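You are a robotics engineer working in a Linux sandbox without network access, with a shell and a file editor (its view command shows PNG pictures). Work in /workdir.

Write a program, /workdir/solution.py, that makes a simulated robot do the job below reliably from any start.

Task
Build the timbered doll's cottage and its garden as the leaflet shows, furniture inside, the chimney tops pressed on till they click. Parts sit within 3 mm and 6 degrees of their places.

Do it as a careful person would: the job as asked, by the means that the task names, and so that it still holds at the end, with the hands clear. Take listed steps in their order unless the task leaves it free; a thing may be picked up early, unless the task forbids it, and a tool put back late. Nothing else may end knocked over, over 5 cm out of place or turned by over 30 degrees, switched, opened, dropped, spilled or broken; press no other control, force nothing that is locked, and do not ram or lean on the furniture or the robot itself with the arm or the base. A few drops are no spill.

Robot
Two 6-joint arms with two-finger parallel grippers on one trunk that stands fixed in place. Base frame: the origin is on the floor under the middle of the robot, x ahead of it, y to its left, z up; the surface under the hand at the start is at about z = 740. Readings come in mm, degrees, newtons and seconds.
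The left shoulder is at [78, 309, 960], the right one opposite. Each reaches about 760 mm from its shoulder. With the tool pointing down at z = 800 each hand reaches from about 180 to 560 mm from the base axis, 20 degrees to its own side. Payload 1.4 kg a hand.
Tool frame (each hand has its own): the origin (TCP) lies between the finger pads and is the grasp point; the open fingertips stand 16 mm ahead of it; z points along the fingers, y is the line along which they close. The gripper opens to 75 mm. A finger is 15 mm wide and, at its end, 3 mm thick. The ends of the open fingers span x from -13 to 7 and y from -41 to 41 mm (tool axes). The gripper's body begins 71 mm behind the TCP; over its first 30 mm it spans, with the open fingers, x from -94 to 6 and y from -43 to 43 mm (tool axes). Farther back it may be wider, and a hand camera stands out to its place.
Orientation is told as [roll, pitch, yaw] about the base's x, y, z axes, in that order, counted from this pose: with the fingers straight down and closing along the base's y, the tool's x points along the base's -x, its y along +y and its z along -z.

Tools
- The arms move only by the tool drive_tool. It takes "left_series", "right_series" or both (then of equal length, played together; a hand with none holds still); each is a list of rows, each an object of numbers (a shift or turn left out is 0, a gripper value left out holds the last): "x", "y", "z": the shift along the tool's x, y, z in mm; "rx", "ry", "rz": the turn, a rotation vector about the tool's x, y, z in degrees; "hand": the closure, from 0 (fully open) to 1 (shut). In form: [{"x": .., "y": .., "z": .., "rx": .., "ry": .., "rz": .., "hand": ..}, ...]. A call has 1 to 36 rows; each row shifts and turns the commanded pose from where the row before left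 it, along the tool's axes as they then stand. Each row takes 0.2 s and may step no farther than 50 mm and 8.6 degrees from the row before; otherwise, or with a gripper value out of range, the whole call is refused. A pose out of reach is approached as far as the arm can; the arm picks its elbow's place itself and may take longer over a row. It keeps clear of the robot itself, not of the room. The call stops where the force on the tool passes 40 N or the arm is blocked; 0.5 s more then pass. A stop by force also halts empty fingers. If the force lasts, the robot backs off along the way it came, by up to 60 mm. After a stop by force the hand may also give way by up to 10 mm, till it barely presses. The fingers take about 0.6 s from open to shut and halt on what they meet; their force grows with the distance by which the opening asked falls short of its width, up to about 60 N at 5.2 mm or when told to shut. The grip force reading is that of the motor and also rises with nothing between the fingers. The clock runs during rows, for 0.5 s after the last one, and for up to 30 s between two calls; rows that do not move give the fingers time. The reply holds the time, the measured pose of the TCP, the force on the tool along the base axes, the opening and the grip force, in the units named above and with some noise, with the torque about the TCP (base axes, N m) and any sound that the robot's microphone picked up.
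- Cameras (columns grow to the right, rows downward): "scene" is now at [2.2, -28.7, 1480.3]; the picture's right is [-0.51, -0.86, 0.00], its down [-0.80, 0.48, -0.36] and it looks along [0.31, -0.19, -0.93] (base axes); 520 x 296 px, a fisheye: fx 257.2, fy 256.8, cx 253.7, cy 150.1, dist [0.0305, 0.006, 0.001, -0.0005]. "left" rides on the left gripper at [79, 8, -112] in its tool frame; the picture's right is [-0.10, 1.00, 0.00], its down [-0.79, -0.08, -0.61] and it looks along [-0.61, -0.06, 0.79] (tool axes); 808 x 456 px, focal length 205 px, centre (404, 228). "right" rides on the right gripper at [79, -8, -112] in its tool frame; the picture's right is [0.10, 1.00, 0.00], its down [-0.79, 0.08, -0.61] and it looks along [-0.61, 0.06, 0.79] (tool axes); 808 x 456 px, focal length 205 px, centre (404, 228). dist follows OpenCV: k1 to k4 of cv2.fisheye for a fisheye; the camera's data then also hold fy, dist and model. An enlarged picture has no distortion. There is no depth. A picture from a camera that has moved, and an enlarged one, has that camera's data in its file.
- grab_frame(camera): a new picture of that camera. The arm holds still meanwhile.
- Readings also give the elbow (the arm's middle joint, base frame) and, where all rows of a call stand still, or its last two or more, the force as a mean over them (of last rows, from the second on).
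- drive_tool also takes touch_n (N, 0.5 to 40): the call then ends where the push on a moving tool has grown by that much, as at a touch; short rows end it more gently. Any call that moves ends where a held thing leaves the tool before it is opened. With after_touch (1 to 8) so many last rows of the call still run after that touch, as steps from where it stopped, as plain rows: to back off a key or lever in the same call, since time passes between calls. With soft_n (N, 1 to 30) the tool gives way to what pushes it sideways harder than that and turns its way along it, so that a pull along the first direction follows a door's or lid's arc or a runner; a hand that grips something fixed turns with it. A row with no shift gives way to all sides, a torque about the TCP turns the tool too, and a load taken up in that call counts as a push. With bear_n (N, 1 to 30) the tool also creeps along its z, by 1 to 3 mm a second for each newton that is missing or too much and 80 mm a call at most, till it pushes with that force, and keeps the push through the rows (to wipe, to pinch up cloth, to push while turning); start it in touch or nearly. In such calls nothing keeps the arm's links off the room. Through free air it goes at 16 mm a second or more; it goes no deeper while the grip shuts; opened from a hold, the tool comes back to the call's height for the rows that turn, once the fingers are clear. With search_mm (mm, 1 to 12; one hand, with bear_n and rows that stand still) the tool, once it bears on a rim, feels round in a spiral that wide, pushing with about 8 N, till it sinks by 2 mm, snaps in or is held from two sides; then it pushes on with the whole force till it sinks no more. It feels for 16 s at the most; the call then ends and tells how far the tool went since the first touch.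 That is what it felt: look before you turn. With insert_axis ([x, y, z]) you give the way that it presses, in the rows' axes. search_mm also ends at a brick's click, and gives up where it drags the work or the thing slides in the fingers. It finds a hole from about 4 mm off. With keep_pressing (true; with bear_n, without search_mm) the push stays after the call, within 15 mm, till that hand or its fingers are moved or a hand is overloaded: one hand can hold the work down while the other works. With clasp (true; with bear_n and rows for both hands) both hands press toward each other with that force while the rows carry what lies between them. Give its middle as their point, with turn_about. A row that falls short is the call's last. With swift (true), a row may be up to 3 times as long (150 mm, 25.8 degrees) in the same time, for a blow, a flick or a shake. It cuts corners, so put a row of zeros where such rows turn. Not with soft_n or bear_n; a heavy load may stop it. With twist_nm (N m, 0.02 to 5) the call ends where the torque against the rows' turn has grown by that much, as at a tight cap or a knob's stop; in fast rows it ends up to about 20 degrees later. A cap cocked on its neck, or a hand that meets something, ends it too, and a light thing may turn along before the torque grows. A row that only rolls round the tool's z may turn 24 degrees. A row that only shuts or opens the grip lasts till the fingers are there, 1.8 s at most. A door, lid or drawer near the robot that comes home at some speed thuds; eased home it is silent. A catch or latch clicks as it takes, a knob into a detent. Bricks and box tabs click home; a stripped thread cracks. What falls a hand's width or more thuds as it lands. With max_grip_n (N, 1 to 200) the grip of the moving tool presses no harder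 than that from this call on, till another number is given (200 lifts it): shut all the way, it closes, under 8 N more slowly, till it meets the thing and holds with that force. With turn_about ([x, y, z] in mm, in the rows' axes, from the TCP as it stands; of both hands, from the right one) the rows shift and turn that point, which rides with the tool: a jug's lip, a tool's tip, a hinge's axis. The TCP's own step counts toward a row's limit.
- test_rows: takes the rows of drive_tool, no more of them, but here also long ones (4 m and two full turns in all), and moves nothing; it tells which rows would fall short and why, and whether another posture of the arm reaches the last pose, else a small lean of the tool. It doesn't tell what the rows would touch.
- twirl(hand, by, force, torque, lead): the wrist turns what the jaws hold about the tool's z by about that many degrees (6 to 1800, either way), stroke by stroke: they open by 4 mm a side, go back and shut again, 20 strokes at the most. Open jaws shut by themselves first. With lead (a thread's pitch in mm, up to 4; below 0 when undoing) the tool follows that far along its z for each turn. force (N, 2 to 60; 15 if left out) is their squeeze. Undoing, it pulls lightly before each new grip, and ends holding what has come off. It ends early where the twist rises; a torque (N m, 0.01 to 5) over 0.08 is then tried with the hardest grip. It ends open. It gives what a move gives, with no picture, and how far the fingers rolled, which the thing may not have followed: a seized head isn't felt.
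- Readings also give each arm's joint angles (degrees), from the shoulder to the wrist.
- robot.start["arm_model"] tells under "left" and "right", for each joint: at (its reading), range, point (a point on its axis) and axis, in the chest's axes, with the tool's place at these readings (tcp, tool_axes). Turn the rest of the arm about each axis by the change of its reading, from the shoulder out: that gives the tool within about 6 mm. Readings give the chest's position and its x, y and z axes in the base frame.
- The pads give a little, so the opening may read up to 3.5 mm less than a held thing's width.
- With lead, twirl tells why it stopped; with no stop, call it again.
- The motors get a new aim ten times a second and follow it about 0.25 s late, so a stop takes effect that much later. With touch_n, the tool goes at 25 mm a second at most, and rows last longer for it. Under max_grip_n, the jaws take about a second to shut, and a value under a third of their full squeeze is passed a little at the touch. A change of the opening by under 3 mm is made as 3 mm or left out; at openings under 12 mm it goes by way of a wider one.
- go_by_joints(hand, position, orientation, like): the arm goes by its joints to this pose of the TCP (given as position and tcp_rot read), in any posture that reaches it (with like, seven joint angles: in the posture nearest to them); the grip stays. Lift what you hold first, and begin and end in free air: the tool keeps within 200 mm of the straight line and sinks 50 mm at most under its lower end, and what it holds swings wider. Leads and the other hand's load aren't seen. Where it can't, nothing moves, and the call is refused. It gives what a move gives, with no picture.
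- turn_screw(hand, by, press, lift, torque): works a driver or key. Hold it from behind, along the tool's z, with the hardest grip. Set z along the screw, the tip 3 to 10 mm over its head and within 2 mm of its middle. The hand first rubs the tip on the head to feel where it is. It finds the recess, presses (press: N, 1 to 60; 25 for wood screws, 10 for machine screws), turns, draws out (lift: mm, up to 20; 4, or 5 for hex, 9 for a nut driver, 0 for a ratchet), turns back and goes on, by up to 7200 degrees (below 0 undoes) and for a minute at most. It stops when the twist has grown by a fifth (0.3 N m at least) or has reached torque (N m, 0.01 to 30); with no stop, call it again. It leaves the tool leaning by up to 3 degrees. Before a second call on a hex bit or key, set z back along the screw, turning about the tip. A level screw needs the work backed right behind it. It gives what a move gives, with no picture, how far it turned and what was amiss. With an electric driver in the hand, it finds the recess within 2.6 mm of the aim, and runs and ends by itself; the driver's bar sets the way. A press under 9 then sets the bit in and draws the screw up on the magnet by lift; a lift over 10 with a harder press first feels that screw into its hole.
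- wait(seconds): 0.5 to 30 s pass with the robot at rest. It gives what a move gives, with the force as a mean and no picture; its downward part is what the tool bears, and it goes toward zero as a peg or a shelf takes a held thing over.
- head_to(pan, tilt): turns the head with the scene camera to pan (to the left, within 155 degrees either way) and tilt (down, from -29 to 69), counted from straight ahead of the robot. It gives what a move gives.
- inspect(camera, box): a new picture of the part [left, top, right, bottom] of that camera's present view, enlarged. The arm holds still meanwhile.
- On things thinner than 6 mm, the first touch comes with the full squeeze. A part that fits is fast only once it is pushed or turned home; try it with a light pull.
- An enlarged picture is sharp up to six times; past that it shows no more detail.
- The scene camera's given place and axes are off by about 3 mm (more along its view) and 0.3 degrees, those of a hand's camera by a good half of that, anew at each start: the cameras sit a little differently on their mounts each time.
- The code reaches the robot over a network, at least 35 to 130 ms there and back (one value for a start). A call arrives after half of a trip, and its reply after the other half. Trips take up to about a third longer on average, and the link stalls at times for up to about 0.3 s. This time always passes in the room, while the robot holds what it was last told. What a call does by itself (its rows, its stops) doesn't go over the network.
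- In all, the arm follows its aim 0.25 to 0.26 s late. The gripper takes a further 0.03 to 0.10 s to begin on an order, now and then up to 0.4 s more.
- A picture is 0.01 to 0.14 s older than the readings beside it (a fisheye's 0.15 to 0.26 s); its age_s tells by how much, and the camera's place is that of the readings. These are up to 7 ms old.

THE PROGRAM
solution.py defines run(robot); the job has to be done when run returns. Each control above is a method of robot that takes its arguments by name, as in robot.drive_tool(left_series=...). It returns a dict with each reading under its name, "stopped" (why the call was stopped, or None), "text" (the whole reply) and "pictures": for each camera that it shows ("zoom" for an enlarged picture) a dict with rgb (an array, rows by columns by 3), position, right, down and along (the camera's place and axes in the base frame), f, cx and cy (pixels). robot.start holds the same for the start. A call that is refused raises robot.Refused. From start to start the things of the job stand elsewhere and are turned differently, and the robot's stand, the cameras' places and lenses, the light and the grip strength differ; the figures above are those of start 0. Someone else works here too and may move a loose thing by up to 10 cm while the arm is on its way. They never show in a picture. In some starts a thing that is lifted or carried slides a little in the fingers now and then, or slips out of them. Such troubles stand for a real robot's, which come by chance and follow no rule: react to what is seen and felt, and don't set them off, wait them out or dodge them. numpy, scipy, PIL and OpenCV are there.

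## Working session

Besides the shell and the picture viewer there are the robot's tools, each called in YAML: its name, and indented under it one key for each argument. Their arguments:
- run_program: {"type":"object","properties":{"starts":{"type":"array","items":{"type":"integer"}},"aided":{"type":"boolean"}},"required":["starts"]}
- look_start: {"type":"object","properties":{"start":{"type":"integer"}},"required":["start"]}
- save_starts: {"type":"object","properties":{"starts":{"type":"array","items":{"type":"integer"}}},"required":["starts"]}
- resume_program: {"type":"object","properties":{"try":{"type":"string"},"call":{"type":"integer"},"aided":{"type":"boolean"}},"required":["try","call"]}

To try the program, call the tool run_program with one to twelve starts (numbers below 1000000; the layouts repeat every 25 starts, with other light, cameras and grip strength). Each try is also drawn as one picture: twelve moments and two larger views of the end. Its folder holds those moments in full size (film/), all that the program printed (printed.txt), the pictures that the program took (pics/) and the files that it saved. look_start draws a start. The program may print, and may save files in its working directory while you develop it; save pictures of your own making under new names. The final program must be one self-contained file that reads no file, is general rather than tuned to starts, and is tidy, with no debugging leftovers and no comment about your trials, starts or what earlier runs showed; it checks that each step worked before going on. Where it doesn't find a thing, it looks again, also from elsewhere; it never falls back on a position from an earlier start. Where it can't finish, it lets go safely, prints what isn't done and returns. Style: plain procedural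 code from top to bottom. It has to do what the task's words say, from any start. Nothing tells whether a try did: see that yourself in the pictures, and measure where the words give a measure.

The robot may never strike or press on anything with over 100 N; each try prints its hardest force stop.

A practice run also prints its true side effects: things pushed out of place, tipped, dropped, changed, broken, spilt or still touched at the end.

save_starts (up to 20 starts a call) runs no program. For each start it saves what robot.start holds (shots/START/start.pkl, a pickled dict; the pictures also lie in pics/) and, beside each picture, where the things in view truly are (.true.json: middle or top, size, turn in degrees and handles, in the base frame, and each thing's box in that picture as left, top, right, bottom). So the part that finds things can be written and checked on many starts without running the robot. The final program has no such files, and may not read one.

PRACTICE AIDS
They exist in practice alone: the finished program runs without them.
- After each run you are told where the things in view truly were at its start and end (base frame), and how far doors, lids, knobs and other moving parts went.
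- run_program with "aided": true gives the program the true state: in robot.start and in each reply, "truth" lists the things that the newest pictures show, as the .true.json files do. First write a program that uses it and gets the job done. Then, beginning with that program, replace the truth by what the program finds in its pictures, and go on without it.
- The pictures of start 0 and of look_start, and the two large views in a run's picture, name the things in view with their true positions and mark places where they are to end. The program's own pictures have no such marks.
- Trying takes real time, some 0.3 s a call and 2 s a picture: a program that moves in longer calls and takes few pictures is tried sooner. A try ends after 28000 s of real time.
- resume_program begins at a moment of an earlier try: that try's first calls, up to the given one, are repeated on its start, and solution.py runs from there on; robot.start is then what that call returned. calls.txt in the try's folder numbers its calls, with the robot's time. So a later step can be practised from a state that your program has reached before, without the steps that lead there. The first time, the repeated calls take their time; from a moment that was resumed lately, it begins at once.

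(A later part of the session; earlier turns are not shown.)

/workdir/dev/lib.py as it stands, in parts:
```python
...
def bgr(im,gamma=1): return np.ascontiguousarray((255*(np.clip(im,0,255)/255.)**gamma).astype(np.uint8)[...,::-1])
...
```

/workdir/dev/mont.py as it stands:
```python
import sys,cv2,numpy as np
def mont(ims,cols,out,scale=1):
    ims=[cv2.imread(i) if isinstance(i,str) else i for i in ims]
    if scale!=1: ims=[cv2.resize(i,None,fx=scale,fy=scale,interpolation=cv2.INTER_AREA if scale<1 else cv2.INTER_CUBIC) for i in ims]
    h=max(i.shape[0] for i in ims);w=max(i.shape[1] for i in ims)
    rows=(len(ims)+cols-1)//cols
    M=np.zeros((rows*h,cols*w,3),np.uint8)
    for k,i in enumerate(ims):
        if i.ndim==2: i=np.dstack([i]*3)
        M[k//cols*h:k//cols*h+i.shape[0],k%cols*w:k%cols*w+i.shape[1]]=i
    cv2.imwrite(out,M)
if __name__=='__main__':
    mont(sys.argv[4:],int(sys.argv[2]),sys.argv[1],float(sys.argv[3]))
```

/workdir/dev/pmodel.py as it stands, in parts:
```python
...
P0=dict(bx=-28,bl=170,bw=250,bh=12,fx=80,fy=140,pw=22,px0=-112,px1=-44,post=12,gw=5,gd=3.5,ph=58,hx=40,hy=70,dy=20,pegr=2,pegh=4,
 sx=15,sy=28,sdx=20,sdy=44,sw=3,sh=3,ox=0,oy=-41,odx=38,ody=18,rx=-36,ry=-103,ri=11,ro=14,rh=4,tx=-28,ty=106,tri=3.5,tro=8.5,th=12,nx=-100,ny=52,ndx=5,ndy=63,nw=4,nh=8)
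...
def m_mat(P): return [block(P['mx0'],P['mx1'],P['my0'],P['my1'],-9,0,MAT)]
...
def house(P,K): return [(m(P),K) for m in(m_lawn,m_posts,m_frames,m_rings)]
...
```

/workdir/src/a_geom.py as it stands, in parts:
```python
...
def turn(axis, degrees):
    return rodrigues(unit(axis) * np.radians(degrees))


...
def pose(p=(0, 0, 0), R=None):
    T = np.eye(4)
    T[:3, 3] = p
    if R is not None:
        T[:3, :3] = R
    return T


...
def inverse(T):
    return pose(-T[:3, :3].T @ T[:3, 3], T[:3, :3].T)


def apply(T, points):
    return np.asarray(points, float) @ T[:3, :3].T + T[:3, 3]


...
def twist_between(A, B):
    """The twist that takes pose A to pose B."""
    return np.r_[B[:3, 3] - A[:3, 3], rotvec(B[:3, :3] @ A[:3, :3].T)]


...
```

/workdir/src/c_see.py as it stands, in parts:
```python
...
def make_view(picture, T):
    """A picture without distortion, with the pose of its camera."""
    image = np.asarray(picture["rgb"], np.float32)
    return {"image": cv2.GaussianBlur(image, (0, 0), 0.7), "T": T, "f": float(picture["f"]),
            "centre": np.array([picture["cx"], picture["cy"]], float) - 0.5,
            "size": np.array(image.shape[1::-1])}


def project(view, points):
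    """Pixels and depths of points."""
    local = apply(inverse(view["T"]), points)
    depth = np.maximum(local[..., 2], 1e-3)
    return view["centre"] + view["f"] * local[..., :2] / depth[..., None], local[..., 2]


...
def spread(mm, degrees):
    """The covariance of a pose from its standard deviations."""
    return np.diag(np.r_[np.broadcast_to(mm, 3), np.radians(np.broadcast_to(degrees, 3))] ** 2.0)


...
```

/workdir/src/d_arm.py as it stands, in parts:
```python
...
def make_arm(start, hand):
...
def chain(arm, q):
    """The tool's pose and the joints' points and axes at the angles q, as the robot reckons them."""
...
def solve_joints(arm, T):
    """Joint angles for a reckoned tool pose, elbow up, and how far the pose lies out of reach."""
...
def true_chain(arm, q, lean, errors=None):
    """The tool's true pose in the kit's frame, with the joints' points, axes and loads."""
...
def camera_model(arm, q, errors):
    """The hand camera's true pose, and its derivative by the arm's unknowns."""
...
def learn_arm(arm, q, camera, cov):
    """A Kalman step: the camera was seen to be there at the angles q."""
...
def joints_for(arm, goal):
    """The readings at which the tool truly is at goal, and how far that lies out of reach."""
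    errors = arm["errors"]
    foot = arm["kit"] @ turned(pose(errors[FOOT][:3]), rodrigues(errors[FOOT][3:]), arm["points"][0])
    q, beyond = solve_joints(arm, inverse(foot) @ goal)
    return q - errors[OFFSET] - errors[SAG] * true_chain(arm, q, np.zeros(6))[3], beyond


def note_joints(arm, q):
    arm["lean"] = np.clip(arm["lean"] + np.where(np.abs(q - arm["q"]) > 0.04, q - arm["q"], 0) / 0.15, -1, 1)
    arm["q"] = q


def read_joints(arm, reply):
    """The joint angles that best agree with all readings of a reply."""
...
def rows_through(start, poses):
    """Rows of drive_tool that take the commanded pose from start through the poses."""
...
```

View /workdir/v/a.png

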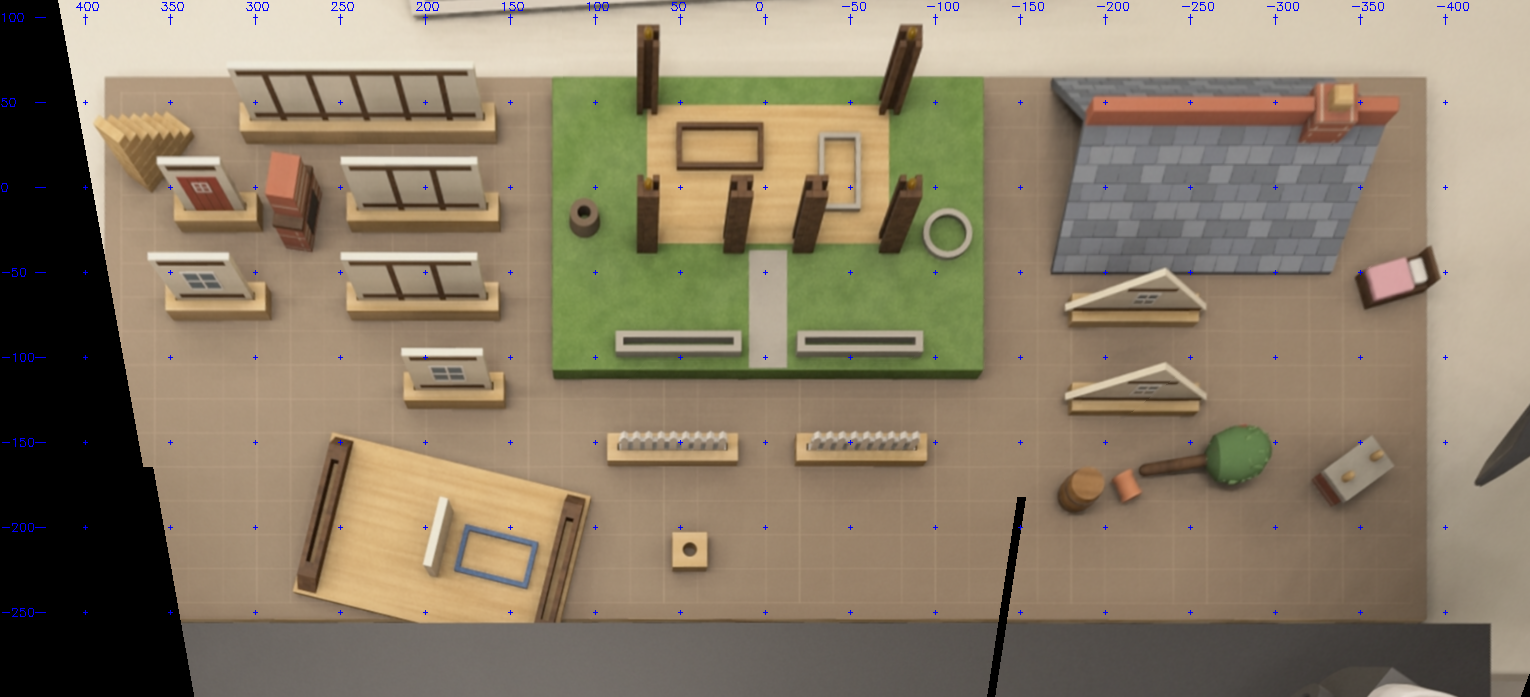

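```bash
cd /workdir; cat > dev/explore.py <<'E'
from pmodel import *
A={};PICS=[];RB=[]
def begin(robot,K):
    RB.append(robot)
    for h in HANDS: A[h]=make_arm(robot.start,h);A[h]['kit']=inverse(K)
def goq(h,q,**kw):
    a=A[h];q0=solve_joints(a,a['aim'])[0];n=int(np.abs(q-q0).max()/5)+1
    Ts=[chain(a,q0+(q-q0)*(k+1)/n)[0] for k in range(n)]
    rows=rows_through(a['aim'],Ts)+[{'x':0.}]*2;a['aim']=Ts[-1]
    rows[0].update(kw)
    for i in range(0,len(rows),36): r=RB[0].drive_tool(**{h+'_series':rows[i:i+36]})
    if r['stopped']: raise Exception(r['text'])
    note_joints(a,read_joints(a,r));a['width']=r[h+'_gripper_width'];return r
def okq(a,q,beyond): return beyond<-3 and (q>a['range'][:,0]+3).all() and (q<a['range'][:,1]-3).all()
def view_goal(h,target,dist,yaw,pitch,roll=0):
    R=turn(Z,yaw)@turn(Y,pitch)@turn(X,roll)@DOWN;d=np.array([-np.sin(.25),0,np.cos(.25)])
    return pose(np.array(target)-R@(A[h]['mount'][:3,3]+dist*d),R)
def shot(h,tag,target=None,half=None,learn=None):
    a=A[h];T=camera_model(a,a['q'],a['errors'])[0]
    p=RB[0].grab_frame(camera=h)['pictures'][h] if half is None else None
    if half is not None:
        v=dict(T=T,f=205.,centre=np.array([403.5,227.5]));(u,w),d=project(v,np.array(target,float));r=max(38,half*205/d)
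        p=RB[0].inspect(camera=h,box=[int(max(0,u-r)),int(max(0,w-r)),int(min(808,u+r)),int(min(456,w+r))])['pictures']['zoom']
    if learn:
        v=make_view(p,T);T2,C,f=fit([v],learn,range(4),T,spread(8,4),True,(8,5,3,2),search=30)
        print(h,round(f,2),twist_between(T,T2)*[1,1,1,57,57,57])
        if f>.6: learn_arm(a,a['q'],T2,C+spread(.3,.07));T=T2
    PICS.append(dict(tag=tag,cam=h,pic=p,T=T,q={k:A[k]['q'].copy() for k in A},tool={k:true_chain(A[k],A[k]['q'],A[k]['lean'])[0] for k in A},width={k:A[k]['width'] for k in A}))
def tour(h,tag,target,half,views,dist=230,learn=None,zmin=95):
    a=A[h];n=0
    for yaw,pitch,roll in views:
        for dd in (0,30,60):
            G=view_goal(h,target,dist+dd,yaw,pitch,roll);q,b=joints_for(a,G)
            low=apply(G,[[0,40,16],[0,-40,16],[100,0,-110],[-94,43,-71],[-94,-43,-71]])
            lowb=apply(inverse(a['kit']),low)
            if low[:,2].min()>zmin: break
        if not okq(a,q,b) or low[:,2].min()<zmin or lowb[:,0].min()<185 or low[:,0].max()>110 or low[:,1].min()<-520: continue
        goq(h,q);shot(h,tag,target,half,learn);n+=1
    print(tag,n)
E
cat > solution.py <<'E'
import sys; sys.path.insert(0,'/workdir/dev')
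from explore import *
def run(robot):
    begin(robot,pose((448,-80,749)))
    P=dict(P0);P.update(bh=13,sh=4,ndx=4.6,ndy=64.4,nw=3.8,ri=10.8,ro=14.4,tri=3.7,pegr=2.3,sdx=20,sdy=44,gd=3.5)
    B=house(P,np.eye(4))+[(m_mat(P),np.eye(4))]
    park={'left':solve_joints(A['left'],pose([200,420,980],turn(Z,30)@DOWN))[0],'right':solve_joints(A['right'],pose([200,-420,980],turn(Z,-30)@DOWN))[0]}
    for h in HANDS: goq(h,park[h])
    VW=[(0,0,0),(0,-35,0),(0,-60,0),(50,-30,0),(90,-35,0),(100,0,0),(-50,-30,0),(-90,-35,0),(0,25,0),(0,-10,35),(0,-10,-35)]
    try:
      for h,sg in(('left',-1),('right',1)):
        tour(h,'house',[-30,0,20],None,[(0,-25,0),(0,-50,0),(90*sg,-30,0),(40*sg,-30,0),(0,-20,25*sg),(70*sg,0,0),(-30*sg,-20,0)],250,B)
        T={'left':dict(long=(30,232,29,80),side=(-74,200,29,55),door=(-22,320,29,35),win=(-126,182,29,40),fire=(-23,272,23,35),stair=(15,356,24,35),loft=(-215,190,14,100),fence=(-160,55,14,45),stand=(-220,45,5,25)),
           'right':dict(roof=(2,-250,39,105),stub=(2,-298,70,25),gable=(-130,-215,25,55),cot=(-61,-367,8,28),chim=(-177,-336,15,28),tree=(-163,-255,10,50),pot=(-182,-200,8,35))}[h]
        for k,t in T.items(): tour(h,k,t[:3],t[3],VW,220 if t[3]<70 else 260)
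        goq(h,park[h])
      # gripper pictures
      for w in(0.,1.):
        for yaw in(0,60,100,-40):
            goq('right',joints_for(A['right'],pose([-100,-40,170],turn(Z,yaw)@DOWN))[0],hand=w)
            goq('left',joints_for(A['left'],view_goal('left',[-100,-30,220],330,-90,-65))[0])
            shot('left','grip',[-100,-30,220],120);shot('left','tip',[-100,-40,180],50)
        shot('right','own');shot('right','ownz',[-100,-40,170],55)
    finally: pickle.dump(PICS,open('pics.pkl','wb'))
E
```

```text
(no output)
```

run_program:
  starts: [5]

```text
start 5: the program ran to its end; ended at 442 s after 219 calls; force stops 0; side effects: none; picture: runs/011_start5/film.png
truly, at the start (base frame, mm): long wall panel middle [478.0, 152.0, 778.0], turned -90.0 degrees; red door panel middle [426.0, 240.0, 778.0], turned -90.0 degrees; side wall panel middle [374.0, 120.0, 778.0], turned -90.0 degrees; window panel middle [374.0, 240.0, 778.0], turned -90.0 degrees; side wall panel middle [426.0, 120.0, 778.0], turned -90.0 degrees; window panel middle [322.0, 102.0, 778.0], turned -90.0 degrees; brick fireplace middle [425.0, 192.0, 772.0], turned -99.0 degrees; stair flight middle [463.0, 276.0, 773.0], turned -37.0 degrees; loft floor middle [233.0, 110.0, 763.0], turned 76.0 degrees; gable panel middle [318.0, -295.0, 774.0], turned -90.0 degrees; gable panel middle [370.0, -295.0, 774.0], turned -90.0 degrees; attic cot middle [387.0, -447.0, 757.0], turned 106.0 degrees; slate roof middle [450.0, -330.0, 788.0], turned -90.0 degrees; chimney stack middle [271.0, -416.0, 764.0], turned -54.0 degrees; picket fence middle [288.0, -25.0, 763.0], turned -90.0 degrees; picket fence middle [288.0, -135.0, 763.0], turned -90.0 degrees
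truly, at the end (base frame, mm): long wall panel middle [478.0, 152.0, 778.0], turned -90.0 degrees; red door panel middle [426.0, 240.0, 778.0], turned -90.0 degrees; side wall panel middle [374.0, 120.0, 778.0], turned -90.0 degrees; window panel middle [374.0, 240.0, 778.0], turned -90.0 degrees; side wall panel middle [426.0, 120.0, 778.0], turned -90.0 degrees; window panel middle [322.0, 102.0, 778.0], turned -90.0 degrees; brick fireplace middle [425.0, 192.0, 772.0], turned -99.0 degrees; stair flight middle [463.0, 276.0, 773.0], turned -37.0 degrees; loft floor middle [233.0, 110.0, 763.0], turned 76.0 degrees; gable panel middle [318.0, -295.0, 774.0], turned -90.0 degrees; gable panel middle [370.0, -295.0, 774.0], turned -90.0 degrees; attic cot middle [387.0, -447.0, 757.0], turned 106.0 degrees; slate roof middle [450.0, -330.0, 788.0], turned -90.0 degrees; chimney stack middle [271.0, -416.0, 764.0], turned -54.0 degrees; picket fence middle [288.0, -25.0, 763.0], turned -90.0 degrees; picket fence middle [288.0, -135.0, 763.0], turned -90.0 degrees
left 0.87 [ 1.64  0.38 -3.8   2.12 -1.17 -0.17]
left 0.78 [ 2.7   1.46  0.29  0.3  -0.2  -0.02]
left 0.82 [ 0.63  2.7  -1.   -0.03 -0.08 -0.03]
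left 0.83 [ 0.33 -0.31 -0.08  0.01 -0.08  0.09]
house 4
long 6
side 6
door 8
win 5
fire 7
stair 8
loft 1
fence 2
stand 0
right 0.85 [ 8.47 -4.82  0.74 -2.63  1.73 -0.62]
right 0.83 [-0.01  1.51  0.53 -0.6   0.52  0.15]
right 0.8 [-0.01 -1.   -2.73  0.01  0.04  0.  ]
right 0.8 [ 0.35  0.52  0.35  0.1  -0.13  0.07]
right 0.76 [ 1.33  0.61 -1.73  0.1   0.11 -0.1 ]
right 0.85 [-0.05  0.37 -0.37 -0.07 -0.1  -0.12]
house 6
roof 7
stub 8
gable 7
cot 5
chim 3
tree 4
pot 2
```

```bash
cd /workdir; cat > dev/show.py <<'E'
import sys; sys.path.insert(0,'/workdir/dev')
from lib import *
PP=pickle.load(open(sys.argv[1],'rb'));tags=sys.argv[2].split(',');w=int(sys.argv[3]);sc=float(sys.argv[4]);cols=int(sys.argv[5])
ims=[]
for i,p in enumerate(PP):
    if p['tag'] in tags or str(i) in tags:
        im=bgr(p['pic']['rgb'],.7);im=np.ascontiguousarray(im[:,404-w//2:404+w//2]);cv2.putText(im,str(i),(5,30),0,1,(255,0,0),2);ims.append(im)
mont(ims,cols,'v/a.png',sc)
E
python3 dev/show.py runs/011_start5/pics.pkl grip,tip,own,ownz 560 0.55 5
```

```text
(no output)
```

View /workdir/v/a.png

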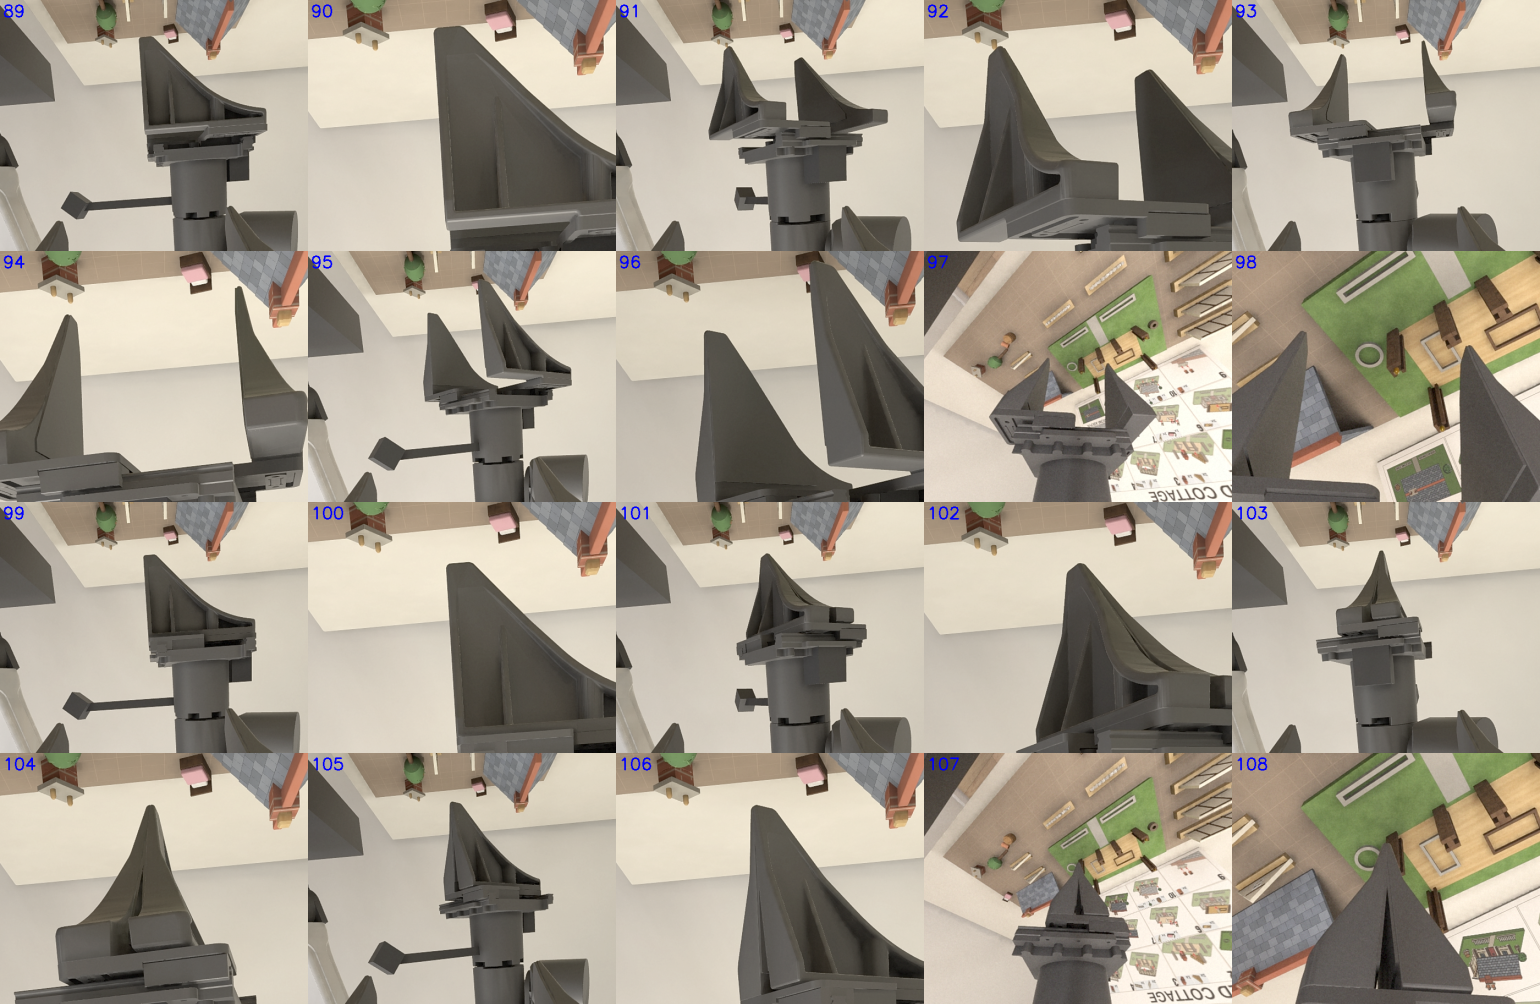

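```bash
cd /workdir; cat >> dev/lib.py <<'E'
def planeview(view,T,a,b,c,val,ra,rb,s=6.,grid=10,gamma=.6):
    """rectify on plane coord c=val of frame T; image right = axis a, image up = axis b"""
    u=np.arange(ra[0],ra[1],1/s);w=np.arange(rb[1],rb[0],-1/s);G=np.zeros((len(w),len(u),3));G[...,a]=u[None];G[...,b]=w[:,None];G[...,c]=val
    px=project(view,apply(T,G))[0];im=bgr(cv2.remap(view['image'],px.astype(np.float32),None,cv2.INTER_CUBIC),gamma)
    for x in range(int(ra[0]//grid+1)*grid,int(ra[1]),grid):
        cv2.putText(im,str(x),(int((x-ra[0])*s)-8,10),0,.35,(255,0,0))
        for y in range(int(rb[0]//grid+1)*grid,int(rb[1]),grid):
            cv2.drawMarker(im,(int((x-ra[0])*s),int((rb[1]-y)*s)),(0,0,255),0,4);cv2.putText(im,str(y),(0,int((rb[1]-y)*s)+4),0,.35,(255,0,0))
    return im
E
cat > /tmp/t1.py <<'E'
import sys; sys.path.insert(0,'/workdir/dev')
from lib import *
PP=pickle.load(open('runs/011_start5/pics.pkl','rb'))
def pv(i,*a,**k): p=PP[i];print(i,apply(inverse(p['tool']['right']),p['T'][:3,3]),p['width']);return planeview(make_view(p['pic'],p['T']),p['tool']['right'],*a,**k)
mont([pv(100,0,2,1,0,(-70,20),(-70,25),5),pv(104,1,2,0,-5,(-45,45),(-70,25),5),pv(108,1,2,0,6,(-45,45),(-70,25),5),pv(99,0,2,1,0,(-140,130),(-260,25),5/3,20),pv(93,1,2,0,-30,(-135,135),(-260,25),5/3,20),pv(98,1,2,0,6,(-75,75),(-130,25),3)],3,'v/a.png')
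E
python3 /tmp/t1.py
```

```text
100 [   4.14  341.25 -107.37] {'left': 74.9, 'right': 0.0}
104 [-336.5   -51.94 -112.63] {'left': 74.9, 'right': 0.0}
108 [  79.68   -8.14 -112.43] {'left': 74.9, 'right': 0.0}
99 [   4.14  341.25 -107.37] {'left': 74.9, 'right': 0.0}
93 [-337.81  -50.69 -112.79] {'left': 74.9, 'right': 74.9}
98 [  79.68   -8.14 -112.43] {'left': 74.9, 'right': 74.9}
```

View /workdir/v/a.png

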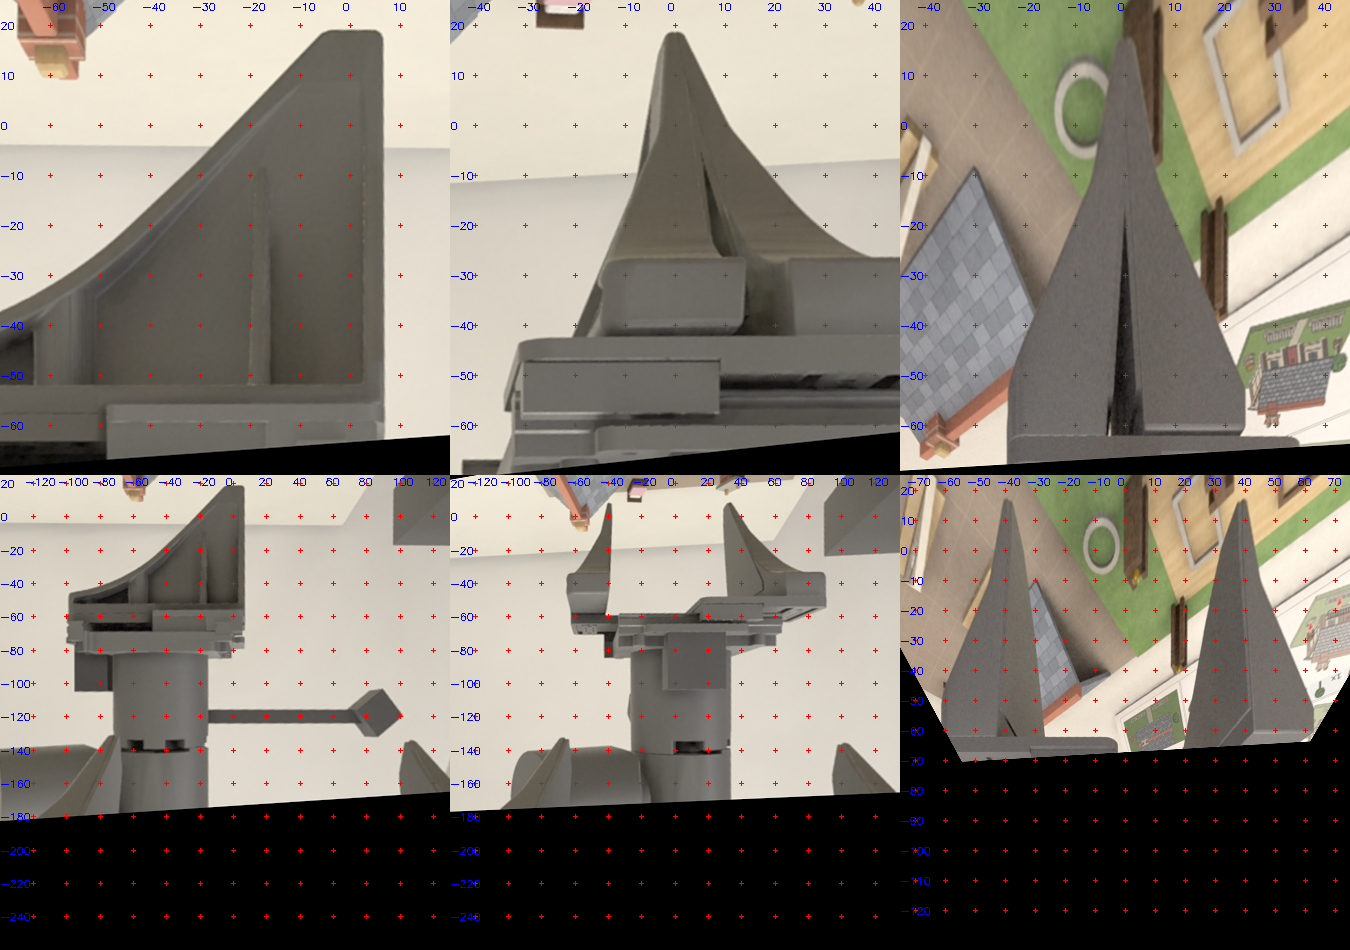

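```bash
cd /workdir
python3 - <<'E'
import pickle
PP=pickle.load(open('runs/011_start5/pics.pkl','rb'))
from collections import defaultdict
d=defaultdict(list)
for i,p in enumerate(PP): d[p['tag']].append(i)
print({k:(v[0],v[-1]) for k,v in d.items()})
E
python3 dev/show.py runs/011_start5/pics.pkl fire,stair,door 480 0.54 6
```

```text
{'house': (0, 52), 'long': (4, 9), 'side': (10, 15), 'door': (16, 23), 'win': (24, 28), 'fire': (29, 35), 'stair': (36, 43), 'loft': (44, 44), 'fence': (45, 46), 'roof': (53, 59), 'stub': (60, 67), 'gable': (68, 74), 'cot': (75, 79), 'chim': (80, 82), 'tree': (83, 86), 'pot': (87, 88), 'grip': (89, 105), 'tip': (90, 106), 'own': (97, 107), 'ownz': (98, 108)}
```

View /workdir/v/a.png

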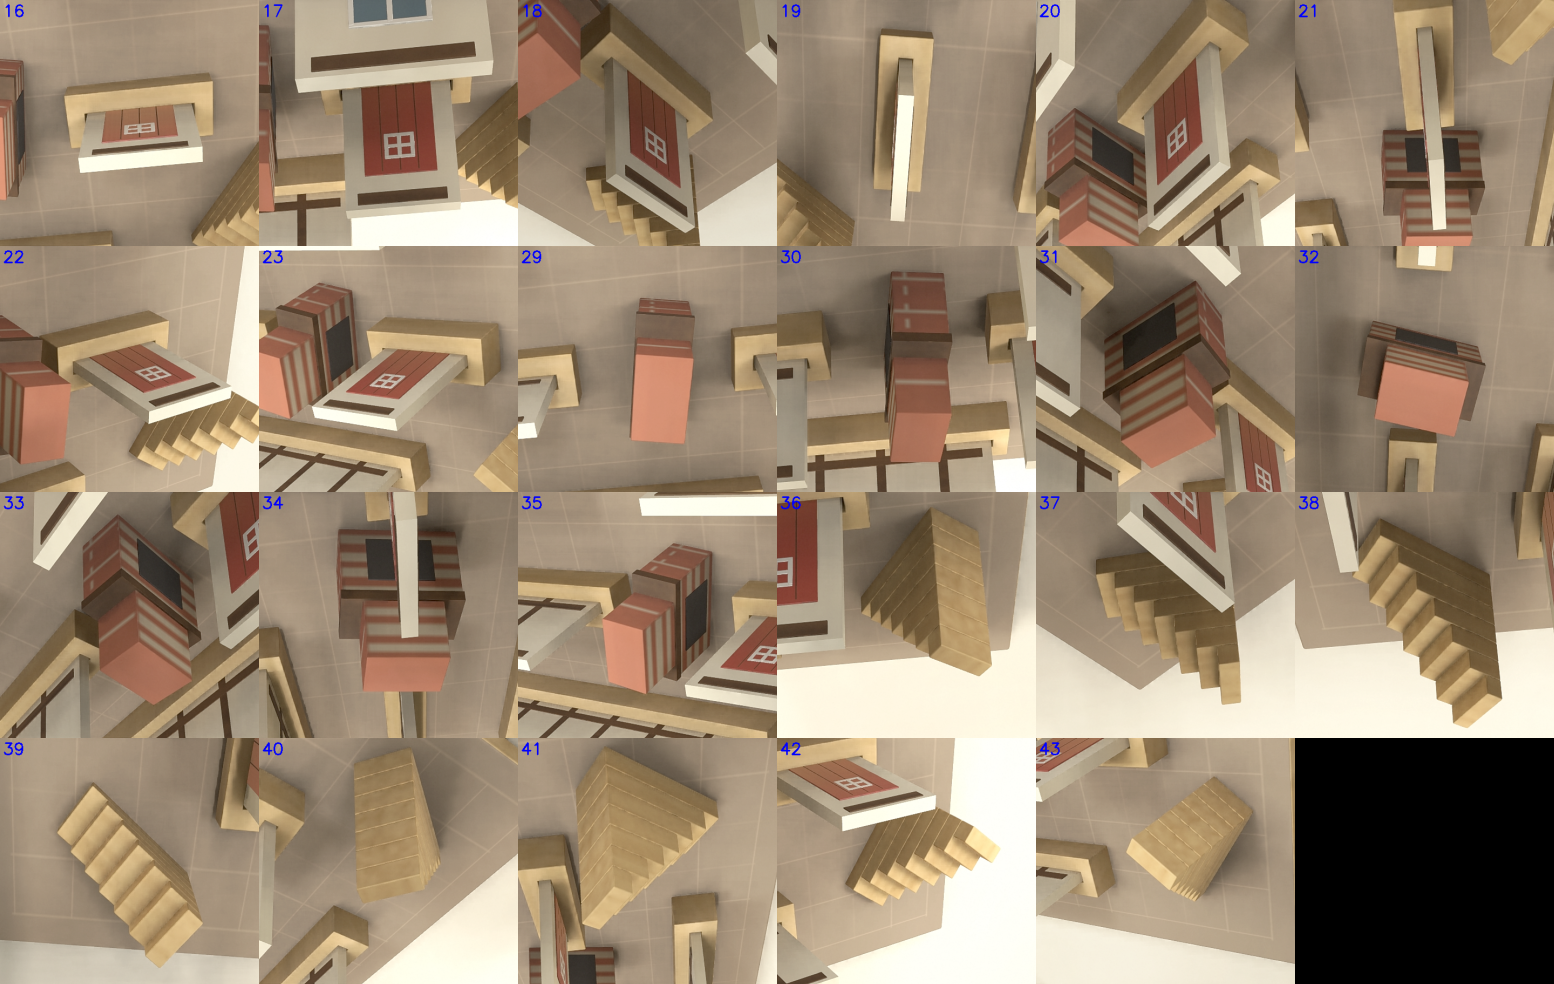

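```bash
cd /workdir; python3 dev/show.py runs/011_start5/pics.pkl 44,45,46,53,54,55,57,60,61,63,68,69,71,75,76,77,80,81,82,83,84,85,87,88 480 0.54 6
```

```text
(no output)
```

View /workdir/v/a.png

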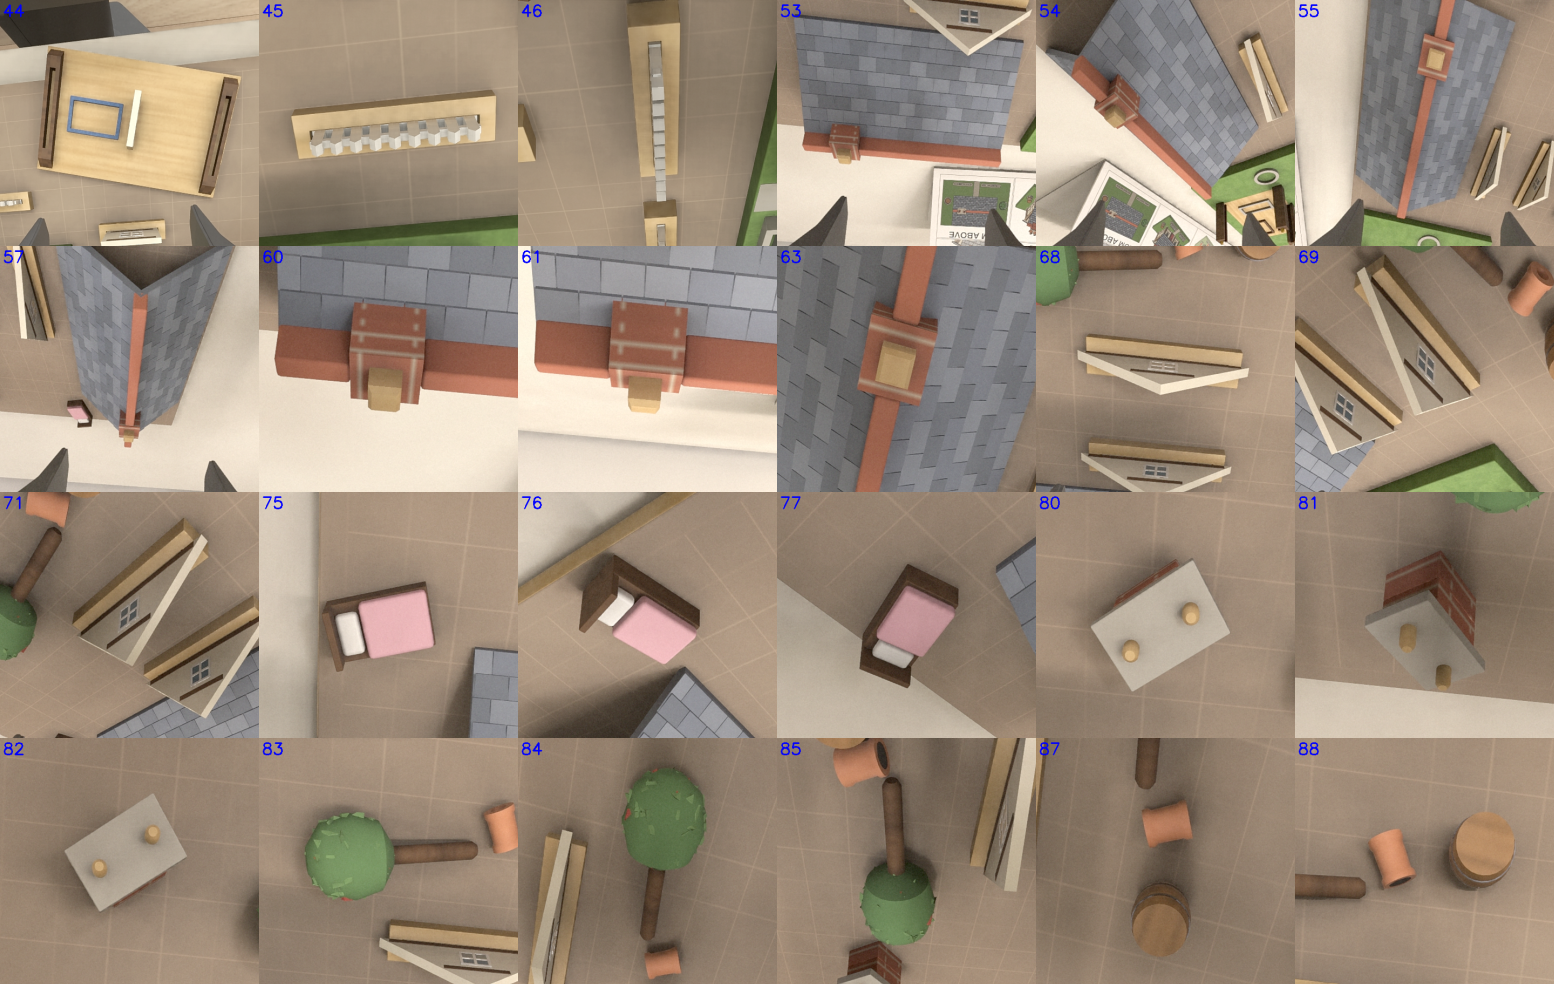

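```bash
cd /workdir; cat > /tmp/t1.py <<'E'
import sys; sys.path.insert(0,'/workdir/dev')
from lib import *
PP=pickle.load(open('runs/011_start5/pics.pkl','rb'))
def pv(i,T,*a,**k): p=PP[i];return planeview(make_view(p['pic'],p['T']),T,*a,**k)
F=flat_pose
ims=[pv(5,F(30,232),1,2,0,-2,(-80,80),(-5,65),3.2),pv(11,F(-74,200),1,2,0,-2,(-50,50),(-5,65),5),pv(22,F(-22,320),1,2,0,-2,(-30,30),(-5,65),5),
pv(25,F(-126,182),1,2,0,-2,(-35,35),(-5,65),5),pv(69,F(-130,-215),1,2,0,-2,(-50,50),(-5,55),5),pv(45,F(-160,55),1,2,0,-2,(-45,45),(-5,35),5.5),
pv(44,F(-215,190,0,166),1,0,2,9,(-85,85),(-55,55),3),pv(61,F(2,-250),1,2,0,-9,(-90,-10),(30,90),6),pv(57,F(2,-250),0,2,1,-82,(-60,60),(-5,80),4.2)]
mont(ims,3,'v/a.png')
E
python3 /tmp/t1.py
```

```text
(no output)
```

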